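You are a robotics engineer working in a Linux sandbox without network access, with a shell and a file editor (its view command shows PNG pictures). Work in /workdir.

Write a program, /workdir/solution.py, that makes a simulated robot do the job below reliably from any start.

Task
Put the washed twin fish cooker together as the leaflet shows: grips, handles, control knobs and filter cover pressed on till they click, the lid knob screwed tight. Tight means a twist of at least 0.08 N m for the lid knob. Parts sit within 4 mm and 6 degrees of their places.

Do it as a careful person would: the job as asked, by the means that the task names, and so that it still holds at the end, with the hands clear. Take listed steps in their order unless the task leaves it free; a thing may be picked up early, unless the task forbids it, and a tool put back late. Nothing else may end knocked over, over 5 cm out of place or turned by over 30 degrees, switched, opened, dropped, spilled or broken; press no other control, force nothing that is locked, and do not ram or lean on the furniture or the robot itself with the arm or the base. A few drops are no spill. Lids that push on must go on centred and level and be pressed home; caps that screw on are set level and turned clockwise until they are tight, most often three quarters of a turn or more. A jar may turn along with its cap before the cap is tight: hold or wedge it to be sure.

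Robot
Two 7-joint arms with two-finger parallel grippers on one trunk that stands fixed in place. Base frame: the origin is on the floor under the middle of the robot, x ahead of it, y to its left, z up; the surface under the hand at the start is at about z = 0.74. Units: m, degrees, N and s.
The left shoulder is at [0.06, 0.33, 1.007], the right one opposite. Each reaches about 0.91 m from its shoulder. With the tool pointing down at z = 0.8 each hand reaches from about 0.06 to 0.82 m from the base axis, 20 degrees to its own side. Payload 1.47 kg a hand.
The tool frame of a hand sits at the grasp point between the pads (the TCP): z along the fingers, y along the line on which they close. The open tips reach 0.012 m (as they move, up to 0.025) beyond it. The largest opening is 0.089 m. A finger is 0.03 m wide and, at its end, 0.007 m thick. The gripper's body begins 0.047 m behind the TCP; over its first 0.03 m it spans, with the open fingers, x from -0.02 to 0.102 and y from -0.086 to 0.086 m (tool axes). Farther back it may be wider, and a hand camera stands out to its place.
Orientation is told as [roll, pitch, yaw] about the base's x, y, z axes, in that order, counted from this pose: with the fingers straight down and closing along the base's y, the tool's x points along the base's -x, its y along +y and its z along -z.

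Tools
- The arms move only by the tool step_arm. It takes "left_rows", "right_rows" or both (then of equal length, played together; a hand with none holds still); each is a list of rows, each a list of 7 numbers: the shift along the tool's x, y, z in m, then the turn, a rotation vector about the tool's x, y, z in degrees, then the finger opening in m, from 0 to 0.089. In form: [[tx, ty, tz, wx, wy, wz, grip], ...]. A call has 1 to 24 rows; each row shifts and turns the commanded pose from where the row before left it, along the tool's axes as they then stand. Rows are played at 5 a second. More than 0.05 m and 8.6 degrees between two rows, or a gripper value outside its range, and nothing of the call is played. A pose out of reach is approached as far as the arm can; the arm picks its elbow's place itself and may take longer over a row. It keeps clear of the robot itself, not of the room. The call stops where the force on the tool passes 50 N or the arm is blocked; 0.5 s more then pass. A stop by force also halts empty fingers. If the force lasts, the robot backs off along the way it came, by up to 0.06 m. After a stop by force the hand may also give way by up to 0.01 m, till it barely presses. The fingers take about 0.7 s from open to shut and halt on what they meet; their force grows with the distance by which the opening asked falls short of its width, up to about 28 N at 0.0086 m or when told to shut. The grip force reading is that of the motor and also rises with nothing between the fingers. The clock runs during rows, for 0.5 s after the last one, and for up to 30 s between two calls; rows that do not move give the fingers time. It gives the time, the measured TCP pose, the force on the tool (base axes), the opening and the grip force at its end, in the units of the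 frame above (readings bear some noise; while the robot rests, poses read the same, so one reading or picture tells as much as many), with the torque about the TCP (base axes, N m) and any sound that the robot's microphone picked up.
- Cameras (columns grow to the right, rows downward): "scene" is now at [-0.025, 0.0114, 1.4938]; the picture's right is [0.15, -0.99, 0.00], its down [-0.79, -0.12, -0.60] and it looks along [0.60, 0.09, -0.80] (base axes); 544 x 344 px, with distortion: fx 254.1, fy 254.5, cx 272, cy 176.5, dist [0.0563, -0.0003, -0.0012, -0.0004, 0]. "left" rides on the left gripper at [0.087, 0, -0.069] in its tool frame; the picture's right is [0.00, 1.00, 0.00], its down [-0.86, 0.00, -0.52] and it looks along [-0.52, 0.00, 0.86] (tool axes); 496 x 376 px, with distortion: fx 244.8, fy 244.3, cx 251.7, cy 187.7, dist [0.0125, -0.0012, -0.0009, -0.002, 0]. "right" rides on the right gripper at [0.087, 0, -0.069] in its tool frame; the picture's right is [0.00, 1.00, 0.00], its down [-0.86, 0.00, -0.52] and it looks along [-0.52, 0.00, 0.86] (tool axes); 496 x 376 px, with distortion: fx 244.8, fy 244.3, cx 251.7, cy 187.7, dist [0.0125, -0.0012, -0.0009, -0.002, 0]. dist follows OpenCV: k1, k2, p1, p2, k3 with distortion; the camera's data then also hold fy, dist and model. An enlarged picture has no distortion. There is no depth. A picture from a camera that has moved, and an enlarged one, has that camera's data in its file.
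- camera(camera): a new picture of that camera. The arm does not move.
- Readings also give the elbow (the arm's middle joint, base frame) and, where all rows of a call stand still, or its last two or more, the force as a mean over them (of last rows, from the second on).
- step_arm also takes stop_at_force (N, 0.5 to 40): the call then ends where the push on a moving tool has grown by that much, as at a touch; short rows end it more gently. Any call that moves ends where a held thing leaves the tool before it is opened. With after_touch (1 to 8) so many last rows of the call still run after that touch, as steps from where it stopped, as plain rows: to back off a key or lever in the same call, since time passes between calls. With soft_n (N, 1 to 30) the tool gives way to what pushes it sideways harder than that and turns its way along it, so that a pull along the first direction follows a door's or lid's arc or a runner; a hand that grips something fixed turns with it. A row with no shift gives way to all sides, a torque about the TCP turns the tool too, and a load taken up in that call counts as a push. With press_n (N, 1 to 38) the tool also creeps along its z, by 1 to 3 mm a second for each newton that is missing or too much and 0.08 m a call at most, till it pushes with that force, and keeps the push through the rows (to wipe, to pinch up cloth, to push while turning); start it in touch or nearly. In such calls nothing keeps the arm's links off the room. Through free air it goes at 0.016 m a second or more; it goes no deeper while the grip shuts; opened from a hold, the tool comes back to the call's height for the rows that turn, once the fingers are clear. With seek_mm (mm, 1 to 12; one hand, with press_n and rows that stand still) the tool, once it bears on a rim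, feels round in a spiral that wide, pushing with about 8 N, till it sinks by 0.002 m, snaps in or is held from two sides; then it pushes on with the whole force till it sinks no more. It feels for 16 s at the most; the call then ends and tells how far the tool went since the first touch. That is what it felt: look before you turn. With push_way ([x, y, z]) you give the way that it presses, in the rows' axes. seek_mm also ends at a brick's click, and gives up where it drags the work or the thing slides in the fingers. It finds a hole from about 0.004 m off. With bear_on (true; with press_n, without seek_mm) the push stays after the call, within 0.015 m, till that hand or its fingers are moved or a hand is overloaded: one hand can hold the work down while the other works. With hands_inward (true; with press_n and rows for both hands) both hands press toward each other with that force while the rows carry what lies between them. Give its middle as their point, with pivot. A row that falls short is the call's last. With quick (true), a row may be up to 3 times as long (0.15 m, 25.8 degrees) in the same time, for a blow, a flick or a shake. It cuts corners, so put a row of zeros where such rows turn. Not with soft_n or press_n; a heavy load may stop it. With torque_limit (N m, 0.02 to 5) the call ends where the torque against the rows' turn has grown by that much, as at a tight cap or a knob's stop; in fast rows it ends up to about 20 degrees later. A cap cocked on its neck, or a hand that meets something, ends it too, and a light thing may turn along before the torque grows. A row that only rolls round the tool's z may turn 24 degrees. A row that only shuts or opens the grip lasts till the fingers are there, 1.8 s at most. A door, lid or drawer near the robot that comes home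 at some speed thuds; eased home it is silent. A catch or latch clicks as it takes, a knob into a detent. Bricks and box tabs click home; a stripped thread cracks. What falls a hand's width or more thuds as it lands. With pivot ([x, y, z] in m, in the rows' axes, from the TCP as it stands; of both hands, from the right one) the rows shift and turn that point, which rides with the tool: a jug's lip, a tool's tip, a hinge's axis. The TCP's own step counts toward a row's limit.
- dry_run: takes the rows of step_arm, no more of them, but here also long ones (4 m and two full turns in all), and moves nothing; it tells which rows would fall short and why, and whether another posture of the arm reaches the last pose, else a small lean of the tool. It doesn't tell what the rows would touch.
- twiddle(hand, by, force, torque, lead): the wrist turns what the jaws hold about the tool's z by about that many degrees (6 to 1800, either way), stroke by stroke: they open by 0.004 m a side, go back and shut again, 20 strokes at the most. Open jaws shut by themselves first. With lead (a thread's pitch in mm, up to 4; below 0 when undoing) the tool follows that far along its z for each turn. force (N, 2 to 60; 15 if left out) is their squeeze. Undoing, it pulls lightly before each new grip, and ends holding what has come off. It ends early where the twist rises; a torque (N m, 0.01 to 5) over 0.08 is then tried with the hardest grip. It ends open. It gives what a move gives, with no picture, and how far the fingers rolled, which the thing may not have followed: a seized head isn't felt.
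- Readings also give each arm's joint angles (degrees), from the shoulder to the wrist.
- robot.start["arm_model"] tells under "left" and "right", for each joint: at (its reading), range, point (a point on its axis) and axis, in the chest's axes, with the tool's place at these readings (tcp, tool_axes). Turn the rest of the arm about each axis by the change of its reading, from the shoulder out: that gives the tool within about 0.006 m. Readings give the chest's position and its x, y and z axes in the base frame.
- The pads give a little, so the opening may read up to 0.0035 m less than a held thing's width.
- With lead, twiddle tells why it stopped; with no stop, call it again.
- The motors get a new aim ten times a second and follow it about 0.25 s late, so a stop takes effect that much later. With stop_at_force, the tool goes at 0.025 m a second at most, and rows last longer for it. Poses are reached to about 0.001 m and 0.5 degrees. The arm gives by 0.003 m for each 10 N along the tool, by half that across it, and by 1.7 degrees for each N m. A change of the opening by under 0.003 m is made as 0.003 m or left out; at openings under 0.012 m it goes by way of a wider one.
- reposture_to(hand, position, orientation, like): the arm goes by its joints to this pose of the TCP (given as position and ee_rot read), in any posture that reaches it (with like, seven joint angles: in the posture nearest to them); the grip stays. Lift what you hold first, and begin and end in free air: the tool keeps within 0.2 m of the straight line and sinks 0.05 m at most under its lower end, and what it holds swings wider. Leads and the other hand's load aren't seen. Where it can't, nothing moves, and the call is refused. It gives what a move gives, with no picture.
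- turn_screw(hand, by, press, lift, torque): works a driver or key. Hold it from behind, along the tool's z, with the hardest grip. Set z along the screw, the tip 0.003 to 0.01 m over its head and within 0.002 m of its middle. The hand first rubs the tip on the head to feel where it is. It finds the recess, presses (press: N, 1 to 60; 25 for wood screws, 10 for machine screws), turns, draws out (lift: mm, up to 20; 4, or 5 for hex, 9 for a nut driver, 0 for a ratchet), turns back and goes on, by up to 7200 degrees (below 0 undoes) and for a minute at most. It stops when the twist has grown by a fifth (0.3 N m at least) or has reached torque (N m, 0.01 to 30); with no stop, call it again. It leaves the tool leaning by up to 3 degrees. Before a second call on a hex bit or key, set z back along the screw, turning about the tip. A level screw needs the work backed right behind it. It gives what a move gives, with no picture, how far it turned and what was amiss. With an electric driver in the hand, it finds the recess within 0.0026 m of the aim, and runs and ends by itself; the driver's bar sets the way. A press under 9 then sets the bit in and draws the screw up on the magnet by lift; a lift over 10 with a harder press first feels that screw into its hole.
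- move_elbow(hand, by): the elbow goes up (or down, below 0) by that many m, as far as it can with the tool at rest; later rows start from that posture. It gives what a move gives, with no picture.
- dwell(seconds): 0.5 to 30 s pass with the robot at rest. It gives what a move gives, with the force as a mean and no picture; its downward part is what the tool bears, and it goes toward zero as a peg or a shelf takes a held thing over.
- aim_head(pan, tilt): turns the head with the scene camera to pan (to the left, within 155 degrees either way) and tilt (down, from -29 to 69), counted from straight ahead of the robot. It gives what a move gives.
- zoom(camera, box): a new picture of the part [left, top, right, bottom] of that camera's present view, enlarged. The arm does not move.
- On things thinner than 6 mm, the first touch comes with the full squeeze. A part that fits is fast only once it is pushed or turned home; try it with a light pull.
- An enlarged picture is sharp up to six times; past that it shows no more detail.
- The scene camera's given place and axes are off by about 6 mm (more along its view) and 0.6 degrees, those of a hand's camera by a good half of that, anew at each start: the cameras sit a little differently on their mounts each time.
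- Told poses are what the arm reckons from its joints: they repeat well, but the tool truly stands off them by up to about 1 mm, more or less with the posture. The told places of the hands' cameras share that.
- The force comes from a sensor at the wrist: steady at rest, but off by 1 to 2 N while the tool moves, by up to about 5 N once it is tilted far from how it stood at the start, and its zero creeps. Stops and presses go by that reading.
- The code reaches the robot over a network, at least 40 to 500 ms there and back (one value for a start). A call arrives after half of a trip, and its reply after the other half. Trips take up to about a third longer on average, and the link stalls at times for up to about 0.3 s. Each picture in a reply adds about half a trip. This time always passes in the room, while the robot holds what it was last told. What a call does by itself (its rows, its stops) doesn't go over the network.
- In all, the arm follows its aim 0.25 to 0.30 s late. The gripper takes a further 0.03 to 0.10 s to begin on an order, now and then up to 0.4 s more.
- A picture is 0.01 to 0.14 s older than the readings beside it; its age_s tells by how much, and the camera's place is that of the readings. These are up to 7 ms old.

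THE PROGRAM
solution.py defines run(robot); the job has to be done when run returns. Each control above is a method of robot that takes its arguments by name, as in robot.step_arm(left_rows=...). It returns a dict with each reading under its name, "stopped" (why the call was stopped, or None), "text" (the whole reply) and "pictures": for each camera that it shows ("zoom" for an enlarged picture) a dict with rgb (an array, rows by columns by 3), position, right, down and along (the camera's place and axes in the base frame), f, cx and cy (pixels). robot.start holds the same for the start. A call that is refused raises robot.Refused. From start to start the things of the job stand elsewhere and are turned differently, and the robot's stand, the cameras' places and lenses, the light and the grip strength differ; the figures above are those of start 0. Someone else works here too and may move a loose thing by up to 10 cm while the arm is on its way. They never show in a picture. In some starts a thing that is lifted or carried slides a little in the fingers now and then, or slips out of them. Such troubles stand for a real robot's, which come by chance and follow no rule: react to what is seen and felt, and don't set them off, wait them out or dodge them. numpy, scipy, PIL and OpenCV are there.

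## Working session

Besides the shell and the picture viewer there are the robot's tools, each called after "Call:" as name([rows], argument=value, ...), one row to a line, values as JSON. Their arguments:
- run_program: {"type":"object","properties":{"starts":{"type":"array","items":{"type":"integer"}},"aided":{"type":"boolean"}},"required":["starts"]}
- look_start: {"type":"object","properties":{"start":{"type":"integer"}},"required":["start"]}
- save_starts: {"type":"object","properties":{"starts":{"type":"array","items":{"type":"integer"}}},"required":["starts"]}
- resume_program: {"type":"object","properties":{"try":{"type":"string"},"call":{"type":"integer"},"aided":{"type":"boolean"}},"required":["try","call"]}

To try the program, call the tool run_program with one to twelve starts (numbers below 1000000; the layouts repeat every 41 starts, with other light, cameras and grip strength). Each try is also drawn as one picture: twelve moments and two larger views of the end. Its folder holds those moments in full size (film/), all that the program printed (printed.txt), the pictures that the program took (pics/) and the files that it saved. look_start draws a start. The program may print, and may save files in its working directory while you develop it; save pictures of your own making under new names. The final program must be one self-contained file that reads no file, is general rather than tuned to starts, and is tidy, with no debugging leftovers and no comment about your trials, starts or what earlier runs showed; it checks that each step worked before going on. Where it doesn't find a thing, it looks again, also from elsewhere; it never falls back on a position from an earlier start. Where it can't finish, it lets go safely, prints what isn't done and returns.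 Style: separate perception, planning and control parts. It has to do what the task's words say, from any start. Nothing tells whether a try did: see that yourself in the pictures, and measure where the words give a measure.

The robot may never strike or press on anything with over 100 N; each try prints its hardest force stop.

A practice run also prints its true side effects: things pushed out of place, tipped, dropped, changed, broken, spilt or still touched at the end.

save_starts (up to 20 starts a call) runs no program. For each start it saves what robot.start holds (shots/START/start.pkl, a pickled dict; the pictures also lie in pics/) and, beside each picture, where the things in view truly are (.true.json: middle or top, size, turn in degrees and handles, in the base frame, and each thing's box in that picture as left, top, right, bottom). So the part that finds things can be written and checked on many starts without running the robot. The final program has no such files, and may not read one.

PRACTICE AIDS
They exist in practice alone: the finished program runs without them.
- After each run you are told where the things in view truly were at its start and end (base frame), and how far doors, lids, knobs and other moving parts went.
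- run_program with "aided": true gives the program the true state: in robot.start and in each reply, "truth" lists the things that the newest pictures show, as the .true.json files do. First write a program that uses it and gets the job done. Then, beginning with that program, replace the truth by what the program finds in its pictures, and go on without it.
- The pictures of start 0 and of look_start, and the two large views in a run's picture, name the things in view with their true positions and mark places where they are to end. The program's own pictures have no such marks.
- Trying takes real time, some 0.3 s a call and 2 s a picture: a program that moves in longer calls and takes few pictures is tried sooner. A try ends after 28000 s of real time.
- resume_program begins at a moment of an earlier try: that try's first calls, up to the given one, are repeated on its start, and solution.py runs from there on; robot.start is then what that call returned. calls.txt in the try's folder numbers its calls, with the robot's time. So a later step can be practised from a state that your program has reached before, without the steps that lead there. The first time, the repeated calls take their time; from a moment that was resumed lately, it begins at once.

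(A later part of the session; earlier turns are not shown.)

Call:
run_program(starts=[51,52,53,54,55,56,57,58,59,60,44,47], aided=true)

```text
start 51: the program ran to its end; ended at 454 s after 275 calls; force stops 2, the hardest at 50 N; side effects: none; picture: runs/030_start51/film.png
truly, at the start (base frame, m): fish cooker housing middle [0.533, 0.143, 0.802], turned 175.0 degrees; enamel oil pot middle [0.48, 0.69, 0.798], turned 0.0 degrees; heater unit middle [0.488, 0.45, 0.817], turned -90.0 degrees; element guard middle [0.487, -0.444, 0.778], turned -170.0 degrees; small fry basket middle [0.276, -0.089, 0.795], turned -1.0 degrees; small fry basket middle [0.285, -0.355, 0.795], turned 0.0 degrees; drip cup middle [0.219, 0.573, 0.764], turned 8.0 degrees; fish cooker lid middle [0.482, -0.142, 0.763], turned 0.0 degrees; grease filter middle [0.72, -0.256, 0.752], turned -118.0 degrees; charcoal filter middle [0.721, -0.371, 0.752], turned 165.0 degrees; red heat knob middle [0.324, 0.744, 0.756], turned -25.0 degrees; white timer knob middle [0.259, 0.81, 0.753], turned 18.0 degrees; basket handle middle [0.665, -0.105, 0.757], turned -1.0 degrees; side grip middle [0.26, 0.434, 0.76], turned 93.0 degrees; basket handle middle [0.719, -0.106, 0.757], turned -1.0 degrees; side grip middle [0.281, 0.328, 0.757], turned -20.0 degrees
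truly, at the end (base frame, m): fish cooker housing middle [0.541, 0.143, 0.802], turned 173.0 degrees; enamel oil pot middle [0.48, 0.69, 0.798], turned 0.0 degrees; heater unit middle [0.488, 0.45, 0.817], turned -90.0 degrees; element guard middle [0.487, -0.444, 0.778], turned -170.0 degrees; small fry basket middle [0.276, -0.089, 0.795], turned -1.0 degrees; small fry basket middle [0.285, -0.355, 0.795], turned 0.0 degrees; drip cup middle [0.402, 0.117, 0.824], turned -7.0 degrees; fish cooker lid middle [0.482, -0.142, 0.763], turned 0.0 degrees; grease filter middle [0.72, -0.256, 0.752], turned -118.0 degrees; charcoal filter middle [0.721, -0.371, 0.752], turned 165.0 degrees; red heat knob middle [0.324, 0.744, 0.756], turned -25.0 degrees; basket handle middle [0.665, -0.105, 0.757], turned -1.0 degrees; side grip middle [0.414, 0.204, 0.752], turned 172.0 degrees; basket handle middle [0.719, -0.106, 0.757], turned -1.0 degrees; side grip middle [0.691, 0.172, 0.842], turned 173.0 degrees; filter cover middle [0.727, -0.492, 0.752], turned -18.0 degrees
Stopped: no hand can take the side grip where it lies. Not mounted: side grip, pot, heater, red knob, white knob, guard, basket, basket, handle, handle, lid, grease filter, charcoal filter, lid knob, filter cover
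real 705s ['1:the fingers missed the side grip', "2:the side grip doesn't click", '2:no hand can take the side grip where it lies', '2:no hand can take the side grip where it lies', '2:no hand can take the side grip where it lies', '2:no hand can take the side grip where it lies', '2:no hand can take the side grip where it lies', '2:no hand can take the side grip where it lies']

start 52: the program ran to its end; ended at 817 s after 607 calls; force stops 0; side effects: twin heat knob on the floor; picture: runs/030_start52/film.png
truly, at the start (base frame, m): fish cooker housing middle [0.541, 0.259, 0.802], turned -162.0 degrees; enamel oil pot middle [0.44, 0.869, 0.798], turned 90.0 degrees; heater unit middle [0.496, 0.564, 0.817], turned -89.0 degrees; element guard middle [0.507, -0.348, 0.778], turned 16.0 degrees; small fry basket middle [0.289, -0.048, 0.795], turned 0.0 degrees; small fry basket middle [0.289, -0.268, 0.795], turned 0.0 degrees; drip cup middle [0.261, 0.727, 0.768], turned 43.0 degrees; fish cooker lid middle [0.486, -0.055, 0.763], turned 0.0 degrees; grease filter middle [0.676, -0.197, 0.752], turned 3.0 degrees; charcoal filter middle [0.664, -0.365, 0.752], turned 91.0 degrees; red heat knob middle [0.269, 0.908, 0.756], turned 153.0 degrees; white timer knob middle [0.258, 0.817, 0.756], turned 86.0 degrees; basket handle middle [0.663, -0.013, 0.757], turned 0.0 degrees; side grip middle [0.267, 0.374, 0.752], turned -62.0 degrees; basket handle middle [0.706, 0.007, 0.757], turned 0.0 degrees; side grip middle [0.276, 0.547, 0.76], turned 76.0 degrees
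truly, at the end (base frame, m): fish cooker housing middle [0.541, 0.259, 0.802], turned -162.0 degrees; enamel oil pot middle [0.537, 0.286, 0.818], turned 19.0 degrees; heater unit middle [0.551, 0.244, 0.841], turned -162.0 degrees; element guard middle [0.507, -0.348, 0.778], turned 16.0 degrees; small fry basket middle [0.289, -0.048, 0.795], turned 0.0 degrees; small fry basket middle [0.289, -0.268, 0.795], turned 0.0 degrees; drip cup middle [0.425, 0.177, 0.824], turned 18.0 degrees; fish cooker lid middle [0.486, -0.055, 0.763], turned 0.0 degrees; grease filter middle [0.676, -0.197, 0.752], turned 3.0 degrees; charcoal filter middle [0.664, -0.365, 0.752], turned 91.0 degrees; white timer knob middle [0.258, 0.817, 0.756], turned 86.0 degrees; basket handle middle [0.663, -0.013, 0.757], turned 0.0 degrees; side grip middle [0.665, 0.349, 0.842], turned -162.0 degrees; basket handle middle [0.706, 0.007, 0.757], turned 0.0 degrees; side grip middle [0.399, 0.262, 0.842], turned 18.0 degrees; filter cover middle [0.69, -0.278, 0.754], turned 0.0 degrees
Stopped: no hand can take the red knob where it lies. Not mounted: red knob, white knob, guard, basket, basket, handle, handle, lid, grease filter, charcoal filter, lid knob, filter cover
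real 1063s ['5:the left hand was stopped in row 11 (left hand): t', "5:the red knob can't be found", "5:the red knob can't be found", "5:the red knob can't be found", "5:the red knob can't be found", "5:the red knob can't be found", "5:the red knob can't be found", "5:the red knob can't be found"]

start 53: the program ran to its end; ended at 1806 s after 840 calls; force stops 0; side effects: none; picture: runs/030_start53/film.png
truly, at the start (base frame, m): fish cooker housing middle [0.606, 0.153, 0.802], turned -85.0 degrees; enamel oil pot middle [0.534, 0.769, 0.798], turned 103.0 degrees; heater unit middle [0.537, 0.457, 0.817], turned -88.0 degrees; element guard middle [0.565, -0.423, 0.778], turned 127.0 degrees; small fry basket middle [0.327, -0.162, 0.795], turned 1.0 degrees; small fry basket middle [0.332, -0.382, 0.795], turned 1.0 degrees; drip cup middle [0.342, 0.561, 0.768], turned 86.0 degrees; fish cooker lid middle [0.525, -0.165, 0.763], turned 1.0 degrees; grease filter middle [0.74, -0.23, 0.752], turned 0.0 degrees; charcoal filter middle [0.74, -0.3, 0.752], turned 0.0 degrees; red heat knob middle [0.313, 0.742, 0.756], turned 10.0 degrees; white timer knob middle [0.35, 0.649, 0.756], turned -74.0 degrees; basket handle middle [0.713, -0.113, 0.757], turned 0.0 degrees; side grip middle [0.38, 0.48, 0.76], turned 178.0 degrees; basket handle middle [0.767, -0.113, 0.757], turned 0.0 degrees; side grip middle [0.353, 0.354, 0.76], turned 134.0 degrees
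truly, at the end (base frame, m): fish cooker housing middle [0.605, 0.153, 0.802], turned -85.0 degrees; enamel oil pot middle [0.579, 0.155, 0.818], turned 94.0 degrees; heater unit middle [0.622, 0.16, 0.841], turned -86.0 degrees; small fry basket middle [0.546, 0.207, 0.836], turned -85.0 degrees; small fry basket middle [0.553, 0.1, 0.836], turned -86.0 degrees; drip cup middle [0.66, 0.021, 0.824], turned -85.0 degrees; fish cooker lid middle [0.579, 0.155, 0.876], turned -86.0 degrees; grease filter middle [0.601, 0.157, 0.876], turned 94.0 degrees; charcoal filter middle [0.602, 0.158, 0.885], turned -87.0 degrees; red heat knob middle [0.706, 0.204, 0.909], turned -87.0 degrees; white timer knob middle [0.712, 0.129, 0.909], turned -85.0 degrees; basket handle middle [0.433, 0.198, 0.881], turned -85.0 degrees; side grip middle [0.57, 0.015, 0.842], turned 95.0 degrees; basket handle middle [0.44, 0.091, 0.881], turned -85.0 degrees; side grip middle [0.546, 0.294, 0.842], turned -85.0 degrees; filter cover middle [0.59, 0.118, 0.889], turned 63.0 degrees
Stopped: no hand can take the filter cover where it lies. Not mounted: filter cover
                                                      ^^^^^^^^^^^^^^^^^^^^^^^^^
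KeyError: 'dev cap'

real 1890s ['16:the left hand was stopped in row 17 (left hand): t', "16:the filter cover can't be found", '16:no hand can take the filter cover where it lies', "16:the filter cover can't be found", '16:no hand can take the filter cover where it lies', "16:the filter cover can't be found", '16:no hand can take the filter cover where it lies', "16:the filter cover can't be found"]

start 54: the program ran to its end; ended at 1403 s after 728 calls; force stops 0; side effects: none; picture: runs/030_start54/film.png
truly, at the start (base frame, m): fish cooker housing middle [0.544, 0.203, 0.802], turned -92.0 degrees; enamel oil pot middle [0.564, 0.793, 0.798], turned 159.0 degrees; heater unit middle [0.488, 0.5, 0.817], turned -90.0 degrees; element guard middle [0.53, -0.336, 0.778], turned 87.0 degrees; small fry basket middle [0.28, -0.104, 0.795], turned 0.0 degrees; small fry basket middle [0.28, -0.324, 0.795], turned 0.0 degrees; drip cup middle [0.221, 0.563, 0.764], turned -12.0 degrees; fish cooker lid middle [0.477, -0.111, 0.763], turned 0.0 degrees; grease filter middle [0.714, -0.182, 0.752], turned -71.0 degrees; charcoal filter middle [0.69, -0.258, 0.752], turned 3.0 degrees; red heat knob middle [0.29, 0.847, 0.756], turned 114.0 degrees; white timer knob middle [0.364, 0.767, 0.756], turned 33.0 degrees; basket handle middle [0.653, -0.073, 0.757], turned 3.0 degrees; side grip middle [0.34, 0.556, 0.76], turned 8.0 degrees; basket handle middle [0.707, -0.07, 0.757], turned 3.0 degrees; side grip middle [0.273, 0.396, 0.759], turned 46.0 degrees
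truly, at the end (base frame, m): fish cooker housing middle [0.543, 0.203, 0.802], turned -92.0 degrees; enamel oil pot middle [0.517, 0.209, 0.818], turned 87.0 degrees; heater unit middle [0.562, 0.208, 0.841], turned -93.0 degrees; small fry basket middle [0.49, 0.266, 0.836], turned -91.0 degrees; small fry basket middle [0.485, 0.159, 0.836], turned -92.0 degrees; drip cup middle [0.581, 0.065, 0.824], turned 87.0 degrees; fish cooker lid middle [0.517, 0.21, 0.876], turned -92.0 degrees; red heat knob middle [0.65, 0.242, 0.909], turned -93.0 degrees; white timer knob middle [0.647, 0.166, 0.909], turned -92.0 degrees; basket handle middle [0.377, 0.269, 0.881], turned -91.0 degrees; side grip middle [0.491, 0.07, 0.842], turned -92.0 degrees; basket handle middle [0.371, 0.162, 0.881], turned -92.0 degrees; side grip middle [0.502, 0.35, 0.842], turned -92.0 degrees; filter cover middle [0.539, 0.209, 0.889], turned 88.0 degrees; lid knob middle [0.475, 0.212, 0.886], turned 139.0 degrees; long white board middle [0.425, 0.625, 0.775], turned -90.0 degrees
real 1636s []

start 55: the program ran to its end; ended at 1431 s after 682 calls; force stops 0; side effects: none; picture: runs/030_start55/film.png
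truly, at the start (base frame, m): fish cooker housing middle [0.594, 0.26, 0.802], turned -88.0 degrees; enamel oil pot middle [0.61, 0.841, 0.798], turned -103.0 degrees; heater unit middle [0.538, 0.55, 0.817], turned -90.0 degrees; element guard middle [0.53, -0.356, 0.778], turned -132.0 degrees; small fry basket middle [0.333, -0.052, 0.795], turned -1.0 degrees; small fry basket middle [0.331, -0.272, 0.795], turned -1.0 degrees; drip cup middle [0.361, 0.712, 0.768], turned 35.0 degrees; fish cooker lid middle [0.53, -0.061, 0.763], turned -1.0 degrees; grease filter middle [0.746, -0.132, 0.752], turned 2.0 degrees; charcoal filter middle [0.749, -0.202, 0.752], turned 2.0 degrees; red heat knob middle [0.281, 0.89, 0.753], turned -72.0 degrees; white timer knob middle [0.32, 0.781, 0.756], turned 78.0 degrees; basket handle middle [0.715, -0.016, 0.757], turned 2.0 degrees; side grip middle [0.315, 0.458, 0.76], turned 82.0 degrees; basket handle middle [0.769, -0.014, 0.757], turned 2.0 degrees; side grip middle [0.394, 0.488, 0.76], turned 2.0 degrees
truly, at the end (base frame, m): fish cooker housing middle [0.594, 0.26, 0.802], turned -88.0 degrees; enamel oil pot middle [0.567, 0.262, 0.818], turned -87.0 degrees; heater unit middle [0.612, 0.265, 0.841], turned -87.0 degrees; small fry basket middle [0.536, 0.315, 0.836], turned -88.0 degrees; small fry basket middle [0.541, 0.21, 0.836], turned -88.0 degrees; drip cup middle [0.643, 0.125, 0.824], turned -87.0 degrees; fish cooker lid middle [0.567, 0.263, 0.876], turned -88.0 degrees; red heat knob middle [0.697, 0.307, 0.909], turned -87.0 degrees; white timer knob middle [0.7, 0.231, 0.909], turned -86.0 degrees; basket handle middle [0.423, 0.31, 0.881], turned -87.0 degrees; side grip middle [0.541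, 0.403, 0.842], turned -88.0 degrees; basket handle middle [0.427, 0.205, 0.881], turned -87.0 degrees; side grip middle [0.552, 0.123, 0.842], turned -88.0 degrees; filter cover middle [0.589, 0.264, 0.889], turned 92.0 degrees; lid knob middle [0.525, 0.262, 0.886], turned -167.0 degrees; long white board middle [0.475, 0.675, 0.775], turned -90.0 degrees
real 1634s ['7:the right hand was stopped in row 9 (right hand): ', '15:the right hand has no safe route', '16:the right hand was stopped in row 9 (right hand): ']

start 56: the program ran to its end; ended at 877 s after 497 calls; force stops 0; side effects: none; picture: runs/030_start56/film.png
truly, at the start (base frame, m): fish cooker housing middle [0.573, 0.275, 0.802], turned -91.0 degrees; enamel oil pot middle [0.483, 0.826, 0.798], turned 4.0 degrees; heater unit middle [0.509, 0.588, 0.817], turned -86.0 degrees; element guard middle [0.514, -0.278, 0.778], turned -15.0 degrees; small fry basket middle [0.281, -0.028, 0.795], turned -14.0 degrees; small fry basket middle [0.289, -0.268, 0.795], turned 0.0 degrees; drip cup middle [0.262, 0.722, 0.768], turned -75.0 degrees; fish cooker lid middle [0.486, -0.055, 0.763], turned 0.0 degrees; grease filter middle [0.69, -0.13, 0.752], turned 0.0 degrees; charcoal filter middle [0.69, -0.2, 0.752], turned 0.0 degrees; red heat knob middle [0.324, 0.866, 0.756], turned -71.0 degrees; white timer knob middle [0.29, 0.784, 0.756], turned -83.0 degrees; basket handle middle [0.663, -0.013, 0.757], turned 0.0 degrees; side grip middle [0.264, 0.416, 0.752], turned 55.0 degrees; basket handle middle [0.717, -0.013, 0.757], turned 0.0 degrees; side grip middle [0.287, 0.589, 0.76], turned -139.0 degrees
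truly, at the end (base frame, m): fish cooker housing middle [0.572, 0.275, 0.802], turned -91.0 degrees; enamel oil pot middle [0.545, 0.28, 0.818], turned -91.0 degrees; heater unit middle [0.591, 0.279, 0.841], turned -90.0 degrees; drip cup middle [0.613, 0.139, 0.824], turned 89.0 degrees; fish cooker lid middle [0.546, 0.28, 0.876], turned -91.0 degrees; grease filter middle [0.568, 0.266, 0.892], turned 77.0 degrees; charcoal filter middle [0.69, -0.2, 0.752], turned 0.0 degrees; red heat knob middle [0.678, 0.317, 0.909], turned -89.0 degrees; white timer knob middle [0.677, 0.241, 0.909], turned -91.0 degrees; basket handle middle [0.403, 0.335, 0.881], turned -91.0 degrees; side grip middle [0.527, 0.421, 0.842], turned 89.0 degrees; basket handle middle [0.402, 0.229, 0.881], turned -91.0 degrees; side grip middle [0.523, 0.141, 0.842], turned 89.0 degrees; filter cover middle [0.69, -0.278, 0.754], turned 0.0 degrees; lid knob middle [0.807, -0.375, 0.754], turned 0.0 degrees; long white board middle [0.436, 0.708, 0.775], turned -86.0 degrees
Stopped: no hand can take the grease filter where it lies. Not mounted: grease filter, charcoal filter, lid knob, filter cover
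real 1128s ['0:the left hand was stopped in row 5 (left hand): th', '11:the left hand was stopped in row 8 (left hand): th', '13:the left hand was stopped in row 17 (left hand): t', '13:no hand can take the grease filter where it lies', '13:no hand can take the grease filter where it lies', '13:no hand can take the grease filter where it lies', '13:no hand can take the grease filter where it lies', '13:no hand can take the grease filter where it lies']

start 57: the program ran to its end; ended at 1898 s after 888 calls; force stops 0; side effects: none; picture: runs/030_start57/film.png
truly, at the start (base frame, m): fish cooker housing middle [0.644, 0.246, 0.802], turned -87.0 degrees; enamel oil pot middle [0.525, 0.751, 0.798], turned 178.0 degrees; heater unit middle [0.572, 0.543, 0.817], turned -92.0 degrees; element guard middle [0.565, -0.283, 0.778], turned -89.0 degrees; small fry basket middle [0.339, -0.048, 0.795], turned 0.0 degrees; small fry basket middle [0.339, -0.268, 0.795], turned 0.0 degrees; drip cup middle [0.336, 0.668, 0.768], turned 160.0 degrees; fish cooker lid middle [0.536, -0.055, 0.763], turned 0.0 degrees; grease filter middle [0.744, -0.125, 0.752], turned 3.0 degrees; charcoal filter middle [0.721, -0.365, 0.752], turned -134.0 degrees; red heat knob middle [0.312, 0.892, 0.756], turned -23.0 degrees; white timer knob middle [0.3, 0.803, 0.754], turned 66.0 degrees; basket handle middle [0.711, -0.009, 0.757], turned 3.0 degrees; side grip middle [0.314, 0.364, 0.752], turned 76.0 degrees; basket handle middle [0.765, -0.007, 0.757], turned 3.0 degrees; side grip middle [0.388, 0.444, 0.759], turned 156.0 degrees
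truly, at the end (base frame, m): fish cooker housing middle [0.642, 0.246, 0.802], turned -87.0 degrees; enamel oil pot middle [0.615, 0.249, 0.818], turned 92.0 degrees; heater unit middle [0.66, 0.256, 0.841], turned -88.0 degrees; small fry basket middle [0.583, 0.302, 0.836], turned -87.0 degrees; small fry basket middle [0.589, 0.197, 0.836], turned -87.0 degrees; drip cup middle [0.691, 0.113, 0.824], turned -87.0 degrees; fish cooker lid middle [0.615, 0.25, 0.876], turned -87.0 degrees; red heat knob middle [0.746, 0.296, 0.909], turned -87.0 degrees; white timer knob middle [0.748, 0.22, 0.909], turned -88.0 degrees; basket handle middle [0.469, 0.296, 0.881], turned -87.0 degrees; side grip middle [0.588, 0.389, 0.842], turned -87.0 degrees; basket handle middle [0.475, 0.19, 0.881], turned -87.0 degrees; side grip middle [0.602, 0.11, 0.842], turned -87.0 degrees; filter cover middle [0.637, 0.251, 0.889], turned 93.0 degrees; lid knob middle [0.573, 0.248, 0.886], turned -158.0 degrees; long white board middle [0.486, 0.673, 0.775], turned -92.0 degrees
real 2007s ["11:the handle doesn't go in", "11:the handle doesn't go in", '13:the fingers missed the grease filter']

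start 58: the program ran to its end; ended at 1254 s after 638 calls; force stops 0; side effects: none; picture: runs/030_start58/film.png
truly, at the start (base frame, m): fish cooker housing middle [0.609, 0.171, 0.802], turned -92.0 degrees; enamel oil pot middle [0.514, 0.706, 0.798], turned 1.0 degrees; heater unit middle [0.527, 0.466, 0.817], turned -89.0 degrees; element guard middle [0.531, -0.374, 0.778], turned 11.0 degrees; small fry basket middle [0.339, -0.148, 0.795], turned 0.0 degrees; small fry basket middle [0.339, -0.368, 0.795], turned 0.0 degrees; drip cup middle [0.323, 0.554, 0.768], turned -168.0 degrees; fish cooker lid middle [0.536, -0.155, 0.763], turned 0.0 degrees; grease filter middle [0.737, -0.236, 0.752], turned -1.0 degrees; charcoal filter middle [0.736, -0.306, 0.752], turned -1.0 degrees; red heat knob middle [0.354, 0.7, 0.756], turned -73.0 degrees; white timer knob middle [0.284, 0.7, 0.756], turned 2.0 degrees; basket handle middle [0.706, -0.086, 0.757], turned 167.0 degrees; side grip middle [0.376, 0.281, 0.752], turned 79.0 degrees; basket handle middle [0.766, -0.119, 0.757], turned -1.0 degrees; side grip middle [0.299, 0.418, 0.76], turned -177.0 degrees
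truly, at the end (base frame, m): fish cooker housing middle [0.608, 0.171, 0.802], turned -92.0 degrees; enamel oil pot middle [0.582, 0.177, 0.818], turned -92.0 degrees; heater unit middle [0.627, 0.176, 0.841], turned -92.0 degrees; small fry basket middle [0.555, 0.231, 0.836], turned -92.0 degrees; small fry basket middle [0.551, 0.127, 0.836], turned -92.0 degrees; drip cup middle [0.646, 0.033, 0.824], turned 88.0 degrees; fish cooker lid middle [0.582, 0.177, 0.876], turned -92.0 degrees; red heat knob middle [0.716, 0.211, 0.909], turned -93.0 degrees; white timer knob middle [0.713, 0.135, 0.909], turned -92.0 degrees; basket handle middle [0.441, 0.235, 0.881], turned -92.0 degrees; side grip middle [0.556, 0.038, 0.842], turned -92.0 degrees; basket handle middle [0.437, 0.13, 0.881], turned -92.0 degrees; side grip middle [0.567, 0.318, 0.842], turned -92.0 degrees; filter cover middle [0.604, 0.176, 0.889], turned 88.0 degrees; lid knob middle [0.54, 0.178, 0.886], turned 139.0 degrees; long white board middle [0.461, 0.59, 0.775], turned -89.0 degrees
real 1481s ['4:the left hand was stopped in row 6 (left hand): th']

start 59: the program ran to its end; ended at 1637 s after 780 calls; force stops 0; side effects: none; picture: runs/030_start59/film.png
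truly, at the start (base frame, m): fish cooker housing middle [0.561, 0.254, 0.802], turned -170.0 degrees; enamel oil pot middle [0.519, 0.847, 0.798], turned 7.0 degrees; heater unit middle [0.475, 0.569, 0.817], turned -90.0 degrees; element guard middle [0.52, -0.373, 0.778], turned 122.0 degrees; small fry basket middle [0.28, -0.059, 0.795], turned 0.0 degrees; small fry basket middle [0.281, -0.279, 0.795], turned 0.0 degrees; drip cup middle [0.301, 0.668, 0.768], turned -52.0 degrees; fish cooker lid middle [0.477, -0.065, 0.763], turned 0.0 degrees; grease filter middle [0.69, -0.13, 0.752], turned 0.0 degrees; charcoal filter middle [0.69, -0.2, 0.752], turned 0.0 degrees; red heat knob middle [0.327, 0.855, 0.756], turned 41.0 degrees; white timer knob middle [0.26, 0.774, 0.756], turned -117.0 degrees; basket handle middle [0.663, -0.013, 0.757], turned 0.0 degrees; side grip middle [0.316, 0.557, 0.76], turned -10.0 degrees; basket handle middle [0.717, -0.013, 0.757], turned 0.0 degrees; side grip middle [0.279, 0.436, 0.756], turned -162.0 degrees
truly, at the end (base frame, m): fish cooker housing middle [0.563, 0.258, 0.802], turned -172.0 degrees; enamel oil pot middle [0.563, 0.286, 0.818], turned 7.0 degrees; heater unit middle [0.57, 0.241, 0.841], turned -172.0 degrees; element guard middle [0.564, 0.291, 0.816], turned -172.0 degrees; small fry basket middle [0.613, 0.321, 0.836], turned -172.0 degrees; small fry basket middle [0.507, 0.308, 0.836], turned -172.0 degrees; drip cup middle [0.437, 0.195, 0.824], turned 8.0 degrees; fish cooker lid middle [0.564, 0.286, 0.876], turned -172.0 degrees; grease filter middle [0.567, 0.264, 0.876], turned -171.0 degrees; charcoal filter middle [0.567, 0.264, 0.885], turned -172.0 degrees; red heat knob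 middle [0.62, 0.16, 0.909], turned -171.0 degrees; white timer knob middle [0.545, 0.15, 0.909], turned -173.0 degrees; basket handle middle [0.597, 0.434, 0.881], turned -172.0 degrees; side grip middle [0.7, 0.325, 0.842], turned 8.0 degrees; basket handle middle [0.492, 0.421, 0.881], turned -172.0 degrees; side grip middle [0.423, 0.285, 0.842], turned -172.0 degrees
real 1762s ['2:no hand can take the side grip where it lies', '2:no hand can take the side grip where it lies', '2:the side grip has slipped', '9:the left hand was stopped in row 10 (left hand): t', '9:the right hand was stopped in row 9 (right hand): ', '10:the left hand was stopped in row 7 (left hand): th', '16:the right hand was stopped in row 16 (right hand):']

start 60: the program ran to its end; ended at 1188 s after 604 calls; force stops 0; side effects: none; picture: runs/030_start60/film.png
truly, at the start (base frame, m): fish cooker housing middle [0.53, 0.256, 0.802], turned -96.0 degrees; enamel oil pot middle [0.482, 0.829, 0.798], turned -62.0 degrees; heater unit middle [0.488, 0.55, 0.817], turned -90.0 degrees; element guard middle [0.546, -0.405, 0.777], turned 2.0 degrees; small fry basket middle [0.289, -0.048, 0.795], turned 0.0 degrees; small fry basket middle [0.289, -0.268, 0.795], turned 0.0 degrees; drip cup middle [0.269, 0.645, 0.768], turned -21.0 degrees; fish cooker lid middle [0.486, -0.055, 0.763], turned 0.0 degrees; grease filter middle [0.69, -0.13, 0.752], turned 0.0 degrees; charcoal filter middle [0.69, -0.2, 0.752], turned 0.0 degrees; red heat knob middle [0.227, 0.817, 0.753], turned 58.0 degrees; white timer knob middle [0.271, 0.75, 0.756], turned -24.0 degrees; basket handle middle [0.663, -0.013, 0.757], turned 0.0 degrees; side grip middle [0.272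, 0.378, 0.752], turned -69.0 degrees; basket handle middle [0.705, 0.104, 0.754], turned -3.0 degrees; side grip middle [0.318, 0.552, 0.76], turned 155.0 degrees
truly, at the end (base frame, m): fish cooker housing middle [0.53, 0.256, 0.802], turned -96.0 degrees; enamel oil pot middle [0.503, 0.265, 0.818], turned 84.0 degrees; heater unit middle [0.549, 0.26, 0.841], turned -97.0 degrees; small fry basket middle [0.481, 0.32, 0.836], turned -96.0 degrees; small fry basket middle [0.469, 0.215, 0.836], turned -96.0 degrees; drip cup middle [0.558, 0.116, 0.824], turned 84.0 degrees; fish cooker lid middle [0.504, 0.265, 0.876], turned -96.0 degrees; grease filter middle [0.525, 0.236, 0.895], turned -83.0 degrees; charcoal filter middle [0.69, -0.2, 0.752], turned 0.0 degrees; red heat knob middle [0.639, 0.288, 0.909], turned -97.0 degrees; white timer knob middle [0.631, 0.212, 0.909], turned -98.0 degrees; basket handle middle [0.356, 0.227, 0.881], turned -96.0 degrees; side grip middle [0.499, 0.406, 0.842], turned 84.0 degrees; basket handle middle [0.368, 0.332, 0.881], turned -96.0 degrees; side grip middle [0.469, 0.128, 0.842], turned 84.0 degrees; filter cover middle [0.69, -0.278, 0.754], turned 0.0 degrees
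Stopped: no hand can take the grease filter where it lies. Not mounted: grease filter, charcoal filter, lid knob, filter cover
real 1384s ['4:the left hand was stopped in row 7 (left hand): th', '13:the left hand was stopped in row 18 (left hand): t', '13:no hand can take the grease filter where it lies', '13:no hand can take the grease filter where it lies', '13:no hand can take the grease filter where it lies', '13:no hand can take the grease filter where it lies', '13:no hand can take the grease filter where it lies', '13:no hand can take the grease filter where it lies']

start 44: the program ran to its end; ended at 1786 s after 963 calls; force stops 0; side effects: none; picture: runs/030_start44/film.png
truly, at the start (base frame, m): fish cooker housing middle [0.56, 0.237, 0.802], turned 91.0 degrees; enamel oil pot middle [0.521, 0.821, 0.798], turned -14.0 degrees; heater unit middle [0.488, 0.55, 0.817], turned -90.0 degrees; element guard middle [0.482, -0.359, 0.778], turned -52.0 degrees; small fry basket middle [0.281, -0.055, 0.795], turned 1.0 degrees; small fry basket middle [0.285, -0.275, 0.795], turned 1.0 degrees; drip cup middle [0.242, 0.68, 0.768], turned -122.0 degrees; fish cooker lid middle [0.478, -0.059, 0.763], turned 1.0 degrees; grease filter middle [0.68, -0.133, 0.752], turned 1.0 degrees; charcoal filter middle [0.727, -0.206, 0.752], turned 87.0 degrees; white timer knob middle [0.28, 0.764, 0.756], turned -51.0 degrees; basket handle middle [0.652, -0.016, 0.757], turned 1.0 degrees; side grip middle [0.347, 0.42, 0.757], turned 176.0 degrees; basket handle middle [0.706, -0.015, 0.757], turned 1.0 degrees; side grip middle [0.261, 0.397, 0.752], turned -65.0 degrees; filter cover middle [0.683, -0.281, 0.754], turned 1.0 degrees
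truly, at the end (base frame, m): fish cooker housing middle [0.552, 0.224, 0.802], turned 85.0 degrees; enamel oil pot middle [0.578, 0.215, 0.818], turned -96.0 degrees; heater unit middle [0.532, 0.222, 0.841], turned 85.0 degrees; element guard middle [0.575, 0.209, 0.816], turned -96.0 degrees; small fry basket middle [0.606, 0.154, 0.836], turned 83.0 degrees; small fry basket middle [0.601, 0.267, 0.836], turned 81.0 degrees; drip cup middle [0.521, 0.363, 0.824], turned -95.0 degrees; fish cooker lid middle [0.593, 0.236, 0.896], turned 87.0 degrees; grease filter middle [0.572, 0.236, 0.896], turned 87.0 degrees; charcoal filter middle [0.572, 0.236, 0.905], turned 87.0 degrees; red heat knob middle [0.442, 0.192, 0.909], turned 83.0 degrees; white timer knob middle [0.449, 0.267, 0.909], turned 81.0 degrees; basket handle middle [0.719, 0.14, 0.881], turned 82.0 degrees; basket handle middle [0.713, 0.248, 0.881], turned 80.0 degrees; side grip middle [0.585, 0.075, 0.842], turned -95.0 degrees; filter cover middle [0.683, -0.281, 0.754], turned 1.0 degrees
Stopped: the lid knob met something on its way down. Not mounted: lid knob, filter cover
real 2172s ['7:the left hand was stopped in row 8 (left hand): th', "15:the lid knob doesn't get tight on its seat", "15:the lid knob doesn't get tight on its seat", '15:the lid knob met something on its way down', '15:the lid knob met something on its way down', "15:the lid isn't where it was", "15:the lid knob doesn't go in", '15:nothing bears the lid knob']

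start 47: the program ran to its end; ended at 1339 s after 668 calls; force stops 0; side effects: none; picture: runs/030_start47/film.png
truly, at the start (base frame, m): fish cooker housing middle [0.608, 0.229, 0.802], turned 174.0 degrees; enamel oil pot middle [0.625, 0.766, 0.798], turned -104.0 degrees; heater unit middle [0.538, 0.5, 0.817], turned -90.0 degrees; element guard middle [0.516, -0.395, 0.778], turned 117.0 degrees; small fry basket middle [0.335, -0.089, 0.795], turned 0.0 degrees; small fry basket middle [0.336, -0.309, 0.795], turned 0.0 degrees; drip cup middle [0.337, 0.683, 0.768], turned 72.0 degrees; fish cooker lid middle [0.532, -0.095, 0.763], turned 0.0 degrees; grease filter middle [0.723, -0.175, 0.752], turned 179.0 degrees; charcoal filter middle [0.697, -0.3, 0.752], turned -22.0 degrees; red heat knob middle [0.401, 0.74, 0.756], turned 18.0 degrees; white timer knob middle [0.449, 0.798, 0.756], turned -19.0 degrees; basket handle middle [0.713, -0.063, 0.757], turned 0.0 degrees; side grip middle [0.323, 0.323, 0.752], turned -41.0 degrees; basket handle middle [0.767, -0.063, 0.757], turned 0.0 degrees; side grip middle [0.324, 0.467, 0.76], turned 13.0 degrees
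truly, at the end (base frame, m): fish cooker housing middle [0.607, 0.228, 0.802], turned 174.0 degrees; enamel oil pot middle [0.615, 0.254, 0.818], turned 174.0 degrees; heater unit middle [0.611, 0.209, 0.841], turned 174.0 degrees; element guard middle [0.617, 0.26, 0.816], turned 175.0 degrees; small fry basket middle [0.671, 0.278, 0.836], turned 174.0 degrees; small fry basket middle [0.566, 0.289, 0.836], turned 174.0 degrees; drip cup middle [0.468, 0.199, 0.824], turned -6.0 degrees; fish cooker lid middle [0.616, 0.254, 0.876], turned 174.0 degrees; grease filter middle [0.613, 0.233, 0.876], turned -6.0 degrees; charcoal filter middle [0.614, 0.232, 0.885], turned -6.0 degrees; red heat knob middle [0.639, 0.119, 0.909], turned 173.0 degrees; white timer knob middle [0.564, 0.127, 0.909], turned 174.0 degrees; basket handle middle [0.683, 0.391, 0.881], turned 174.0 degrees; side grip middle [0.756, 0.26, 0.842], turned -6.0 degrees; basket handle middle [0.578, 0.402, 0.881], turned 174.0 degrees; side grip middle [0.478, 0.289, 0.842], turned -6.0 degrees
real 1565s []
```

```bash
cd /workdir; cd tmp; python fin.py 030_start54 030_start55 030_start57 030_start58 030_start59 030_start47 2>&1 | head -70; cat tr.py; cat fin.py
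```

```text
start54 cup(1,-1,1;-1) gr1(1,0,1;0) gr2(1,-1,1;0) pot(1,0,0;-1) heat(0,1,0;-1) red(1,0,1;-1) whi(1,-1,1;0) guard(-5,0,0;0)! b1(-2,-1,1;1) b2(-1,-2,1;0) h1(-1,0,1;1) h2(0,-2,1;0) lid(0,0,1;0) grea(1,0,0;1) char(1,1,0;0) knob(-1,0,0;0) cover-
start55 cup(1,1,1;1) gr1(1,-2,1;0) gr2(2,-1,1;0) pot(3,-1,0;1) heat(2,0,0;1) red(1,-1,1;1) whi(1,-1,1;2) guard(2,0,0;0) b1(2,-2,1;0) b2(1,0,1;0) h1(3,-1,1;1) h2(2,0,1;1) lid(2,-1,1;0) grea(3,-1,1;-1) char(1,-1,1;0) cover-
start57 cup(0,-2,1;0) gr1(0,0,1;0) gr2(0,-1,1;0) pot(2,-1,0;-1) heat(-3,1,0;-1) red(0,1,1;0) whi(0,-1,1;-1) guard(0,1,0;1) b1(0,-1,1;0) b2(-1,-1,1;0) h1(0,-1,1;0) h2(0,-1,1;0) lid(1,-1,1;0) grea(1,1,0;-1) char(0,0,0;0) knob(0,-1,0;0) cover-
start58 cup(1,-1,1;0) gr1(1,0,1;0) gr2(1,-1,1;0) pot(1,0,0;0) heat(0,1,0;0) red(0,1,1;-1) whi(0,0,1;0) guard(-1,1,0;0) b1(1,-1,1;0) b2(-1,-1,1;0) h1(1,0,1;0) h2(0,-1,1;0) lid(1,0,1;0) grea(2,0,0;0) char(1,1,0;-1)
start59 cup(-2,1,1;0) gr1(1,-1,1;0) gr2(1,0,1;0) pot(2,-1,0;-1) heat(2,0,0;0) red(1,-1,1;1) whi(1,-1,1;-1) guard(1,-1,0;0) b1(1,-1,1;0) b2(2,-3,1;0) h1(1,-1,1;0) h2(1,-3,1;0) lid(1,-1,1;0) grea(1,-1,0;1) char(1,-1,0;0) knob(1,-2,0;0) cover-
start47 cup(0,0,1;0) gr1(1,-1,1;0) gr2(1,-1,1;0) pot(1,0,0;0) heat(0,1,0;0) red(1,-1,1;-1) whi(0,-1,1;0) guard(-1,-2,0;1) b1(1,-2,1;0) b2(0,-2,1;0) h1(1,-1,1;0) h2(0,-1,1;0) lid(0,-1,1;0) grea(1,-1,1;0) char(0,0,1;0)
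"""tr.py RUN a b [pattern]: compact trace"""
import sys,re; sys.path.insert(0,'/workdir'); import dev
a,b=int(sys.argv[2]),int(sys.argv[3]); pat=sys.argv[4] if len(sys.argv)>4 else ''
for l in open(dev.folder(sys.argv[1])+'/trace.txt'):
    m=re.match(r'\s*(\d+)\s+(\d+) (.*)',l)
    if not m:
        if b>5000: print(l.rstrip()[:160])
        continue
    n=int(m[1]); t=re.sub(r"'hardest press[^']*',? ?",'',m[3])
    if t.endswith('[]') and 'press' not in t and 'twiddle' not in t: continue
    if not a<=n<=b or not re.search(pat,t) or (not pat and ('sight' in t or "'press_n': 1}" in t and 'heard' not in t)): continue
    t=re.sub(r'stopped in row \d+ \(\w+ hand\): ','',t); t=re.sub(r'the force on the tool changed.*?("|$)','TOUCH',t).replace('the left tool went since the first touch','went').replace('step_arm','')
    t=re.sub(r'-0\.0\b','0',t); t=re.sub(r'(?<![\d.])0\.0\b','0',t); t=re.sub(r'-0(?![.\d])','0',t); t=re.sub(r'(?<!\d)0\.(\d)',r'.\1',t); t=re.sub(r' +',' ',t)
    print(n,t[:170])
"""python fin.py RUN.. : final errors against the seats, from the newest truth (housing frame)"""
from rp import *
def truth_pose(t,kind):
    b=kind.shape.boxes; mid=(b[:,0].min(0)+b[:,1].max(0))/2
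    if kind is HOUSING: mid=np.array([6.1,26.25,62.5])*MM
    return flat(*t['centre'],t['yaw'])@pose(-mid)
def errors(truth):
    by=lambda k:[t for t in truth if t['name']==TN.get(k.name,k.name)]
    if not by(HOUSING): return {}
    H=truth_pose(by(HOUSING)[0],HOUSING); seats={HOUSING:[np.eye(4)]}; out={}
    for i,s in enumerate(STEPS):
        seat=seats[s.base][s.which]@pose(np.array(s.seat)*MM); seats.setdefault(s.part,[]).append(seat)
        c=[(inverse(H)@truth_pose(t,s.part),t) for t in by(s.part)]
        if not c: continue
        b=s.part.shape.boxes; mid=(b[:,0].min(0)+b[:,1].max(0))/2
        p,t=min(c,key=lambda c:np.linalg.norm(apply(c[0],mid)-apply(seat,mid)))
        out[i]=np.r_[(apply(p,mid)-apply(seat,mid))/MM,wrapped(yaw_of(p),max(s.part.period,1)),min(t['tilt'],180-t['tilt']) if 'filter' in s.part.name and s.part is not COVER else t['tilt']]
    return out
def final(R,upto=10**9):
    out={}
    for n in R.pics(0,upto): out.update(errors(R.truth(n)))
    return out
SH='cup gr1 gr2 pot heat red whi guard b1 b2 h1 h2 lid grea char knob cover'.split()
def show(e): return ' '.join(f"{SH[i]}({v[0]:.0f},{v[1]:.0f},{v[2]:.0f};{v[3]:.0f}{'/%d'%v[4] if v[4] else ''}){'!' if np.linalg.norm(v[:3])>3.5 or abs(v[3])>5 or v[4]>5 else ''}" if np.linalg.norm(v[:3])<40 else f'{SH[i]}-' for i,v in sorted(e.items())).replace('-0','0')
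if __name__=='__main__':
    for r in sys.argv[1:]: print(r[-7:],show(final(Run(r))))
```

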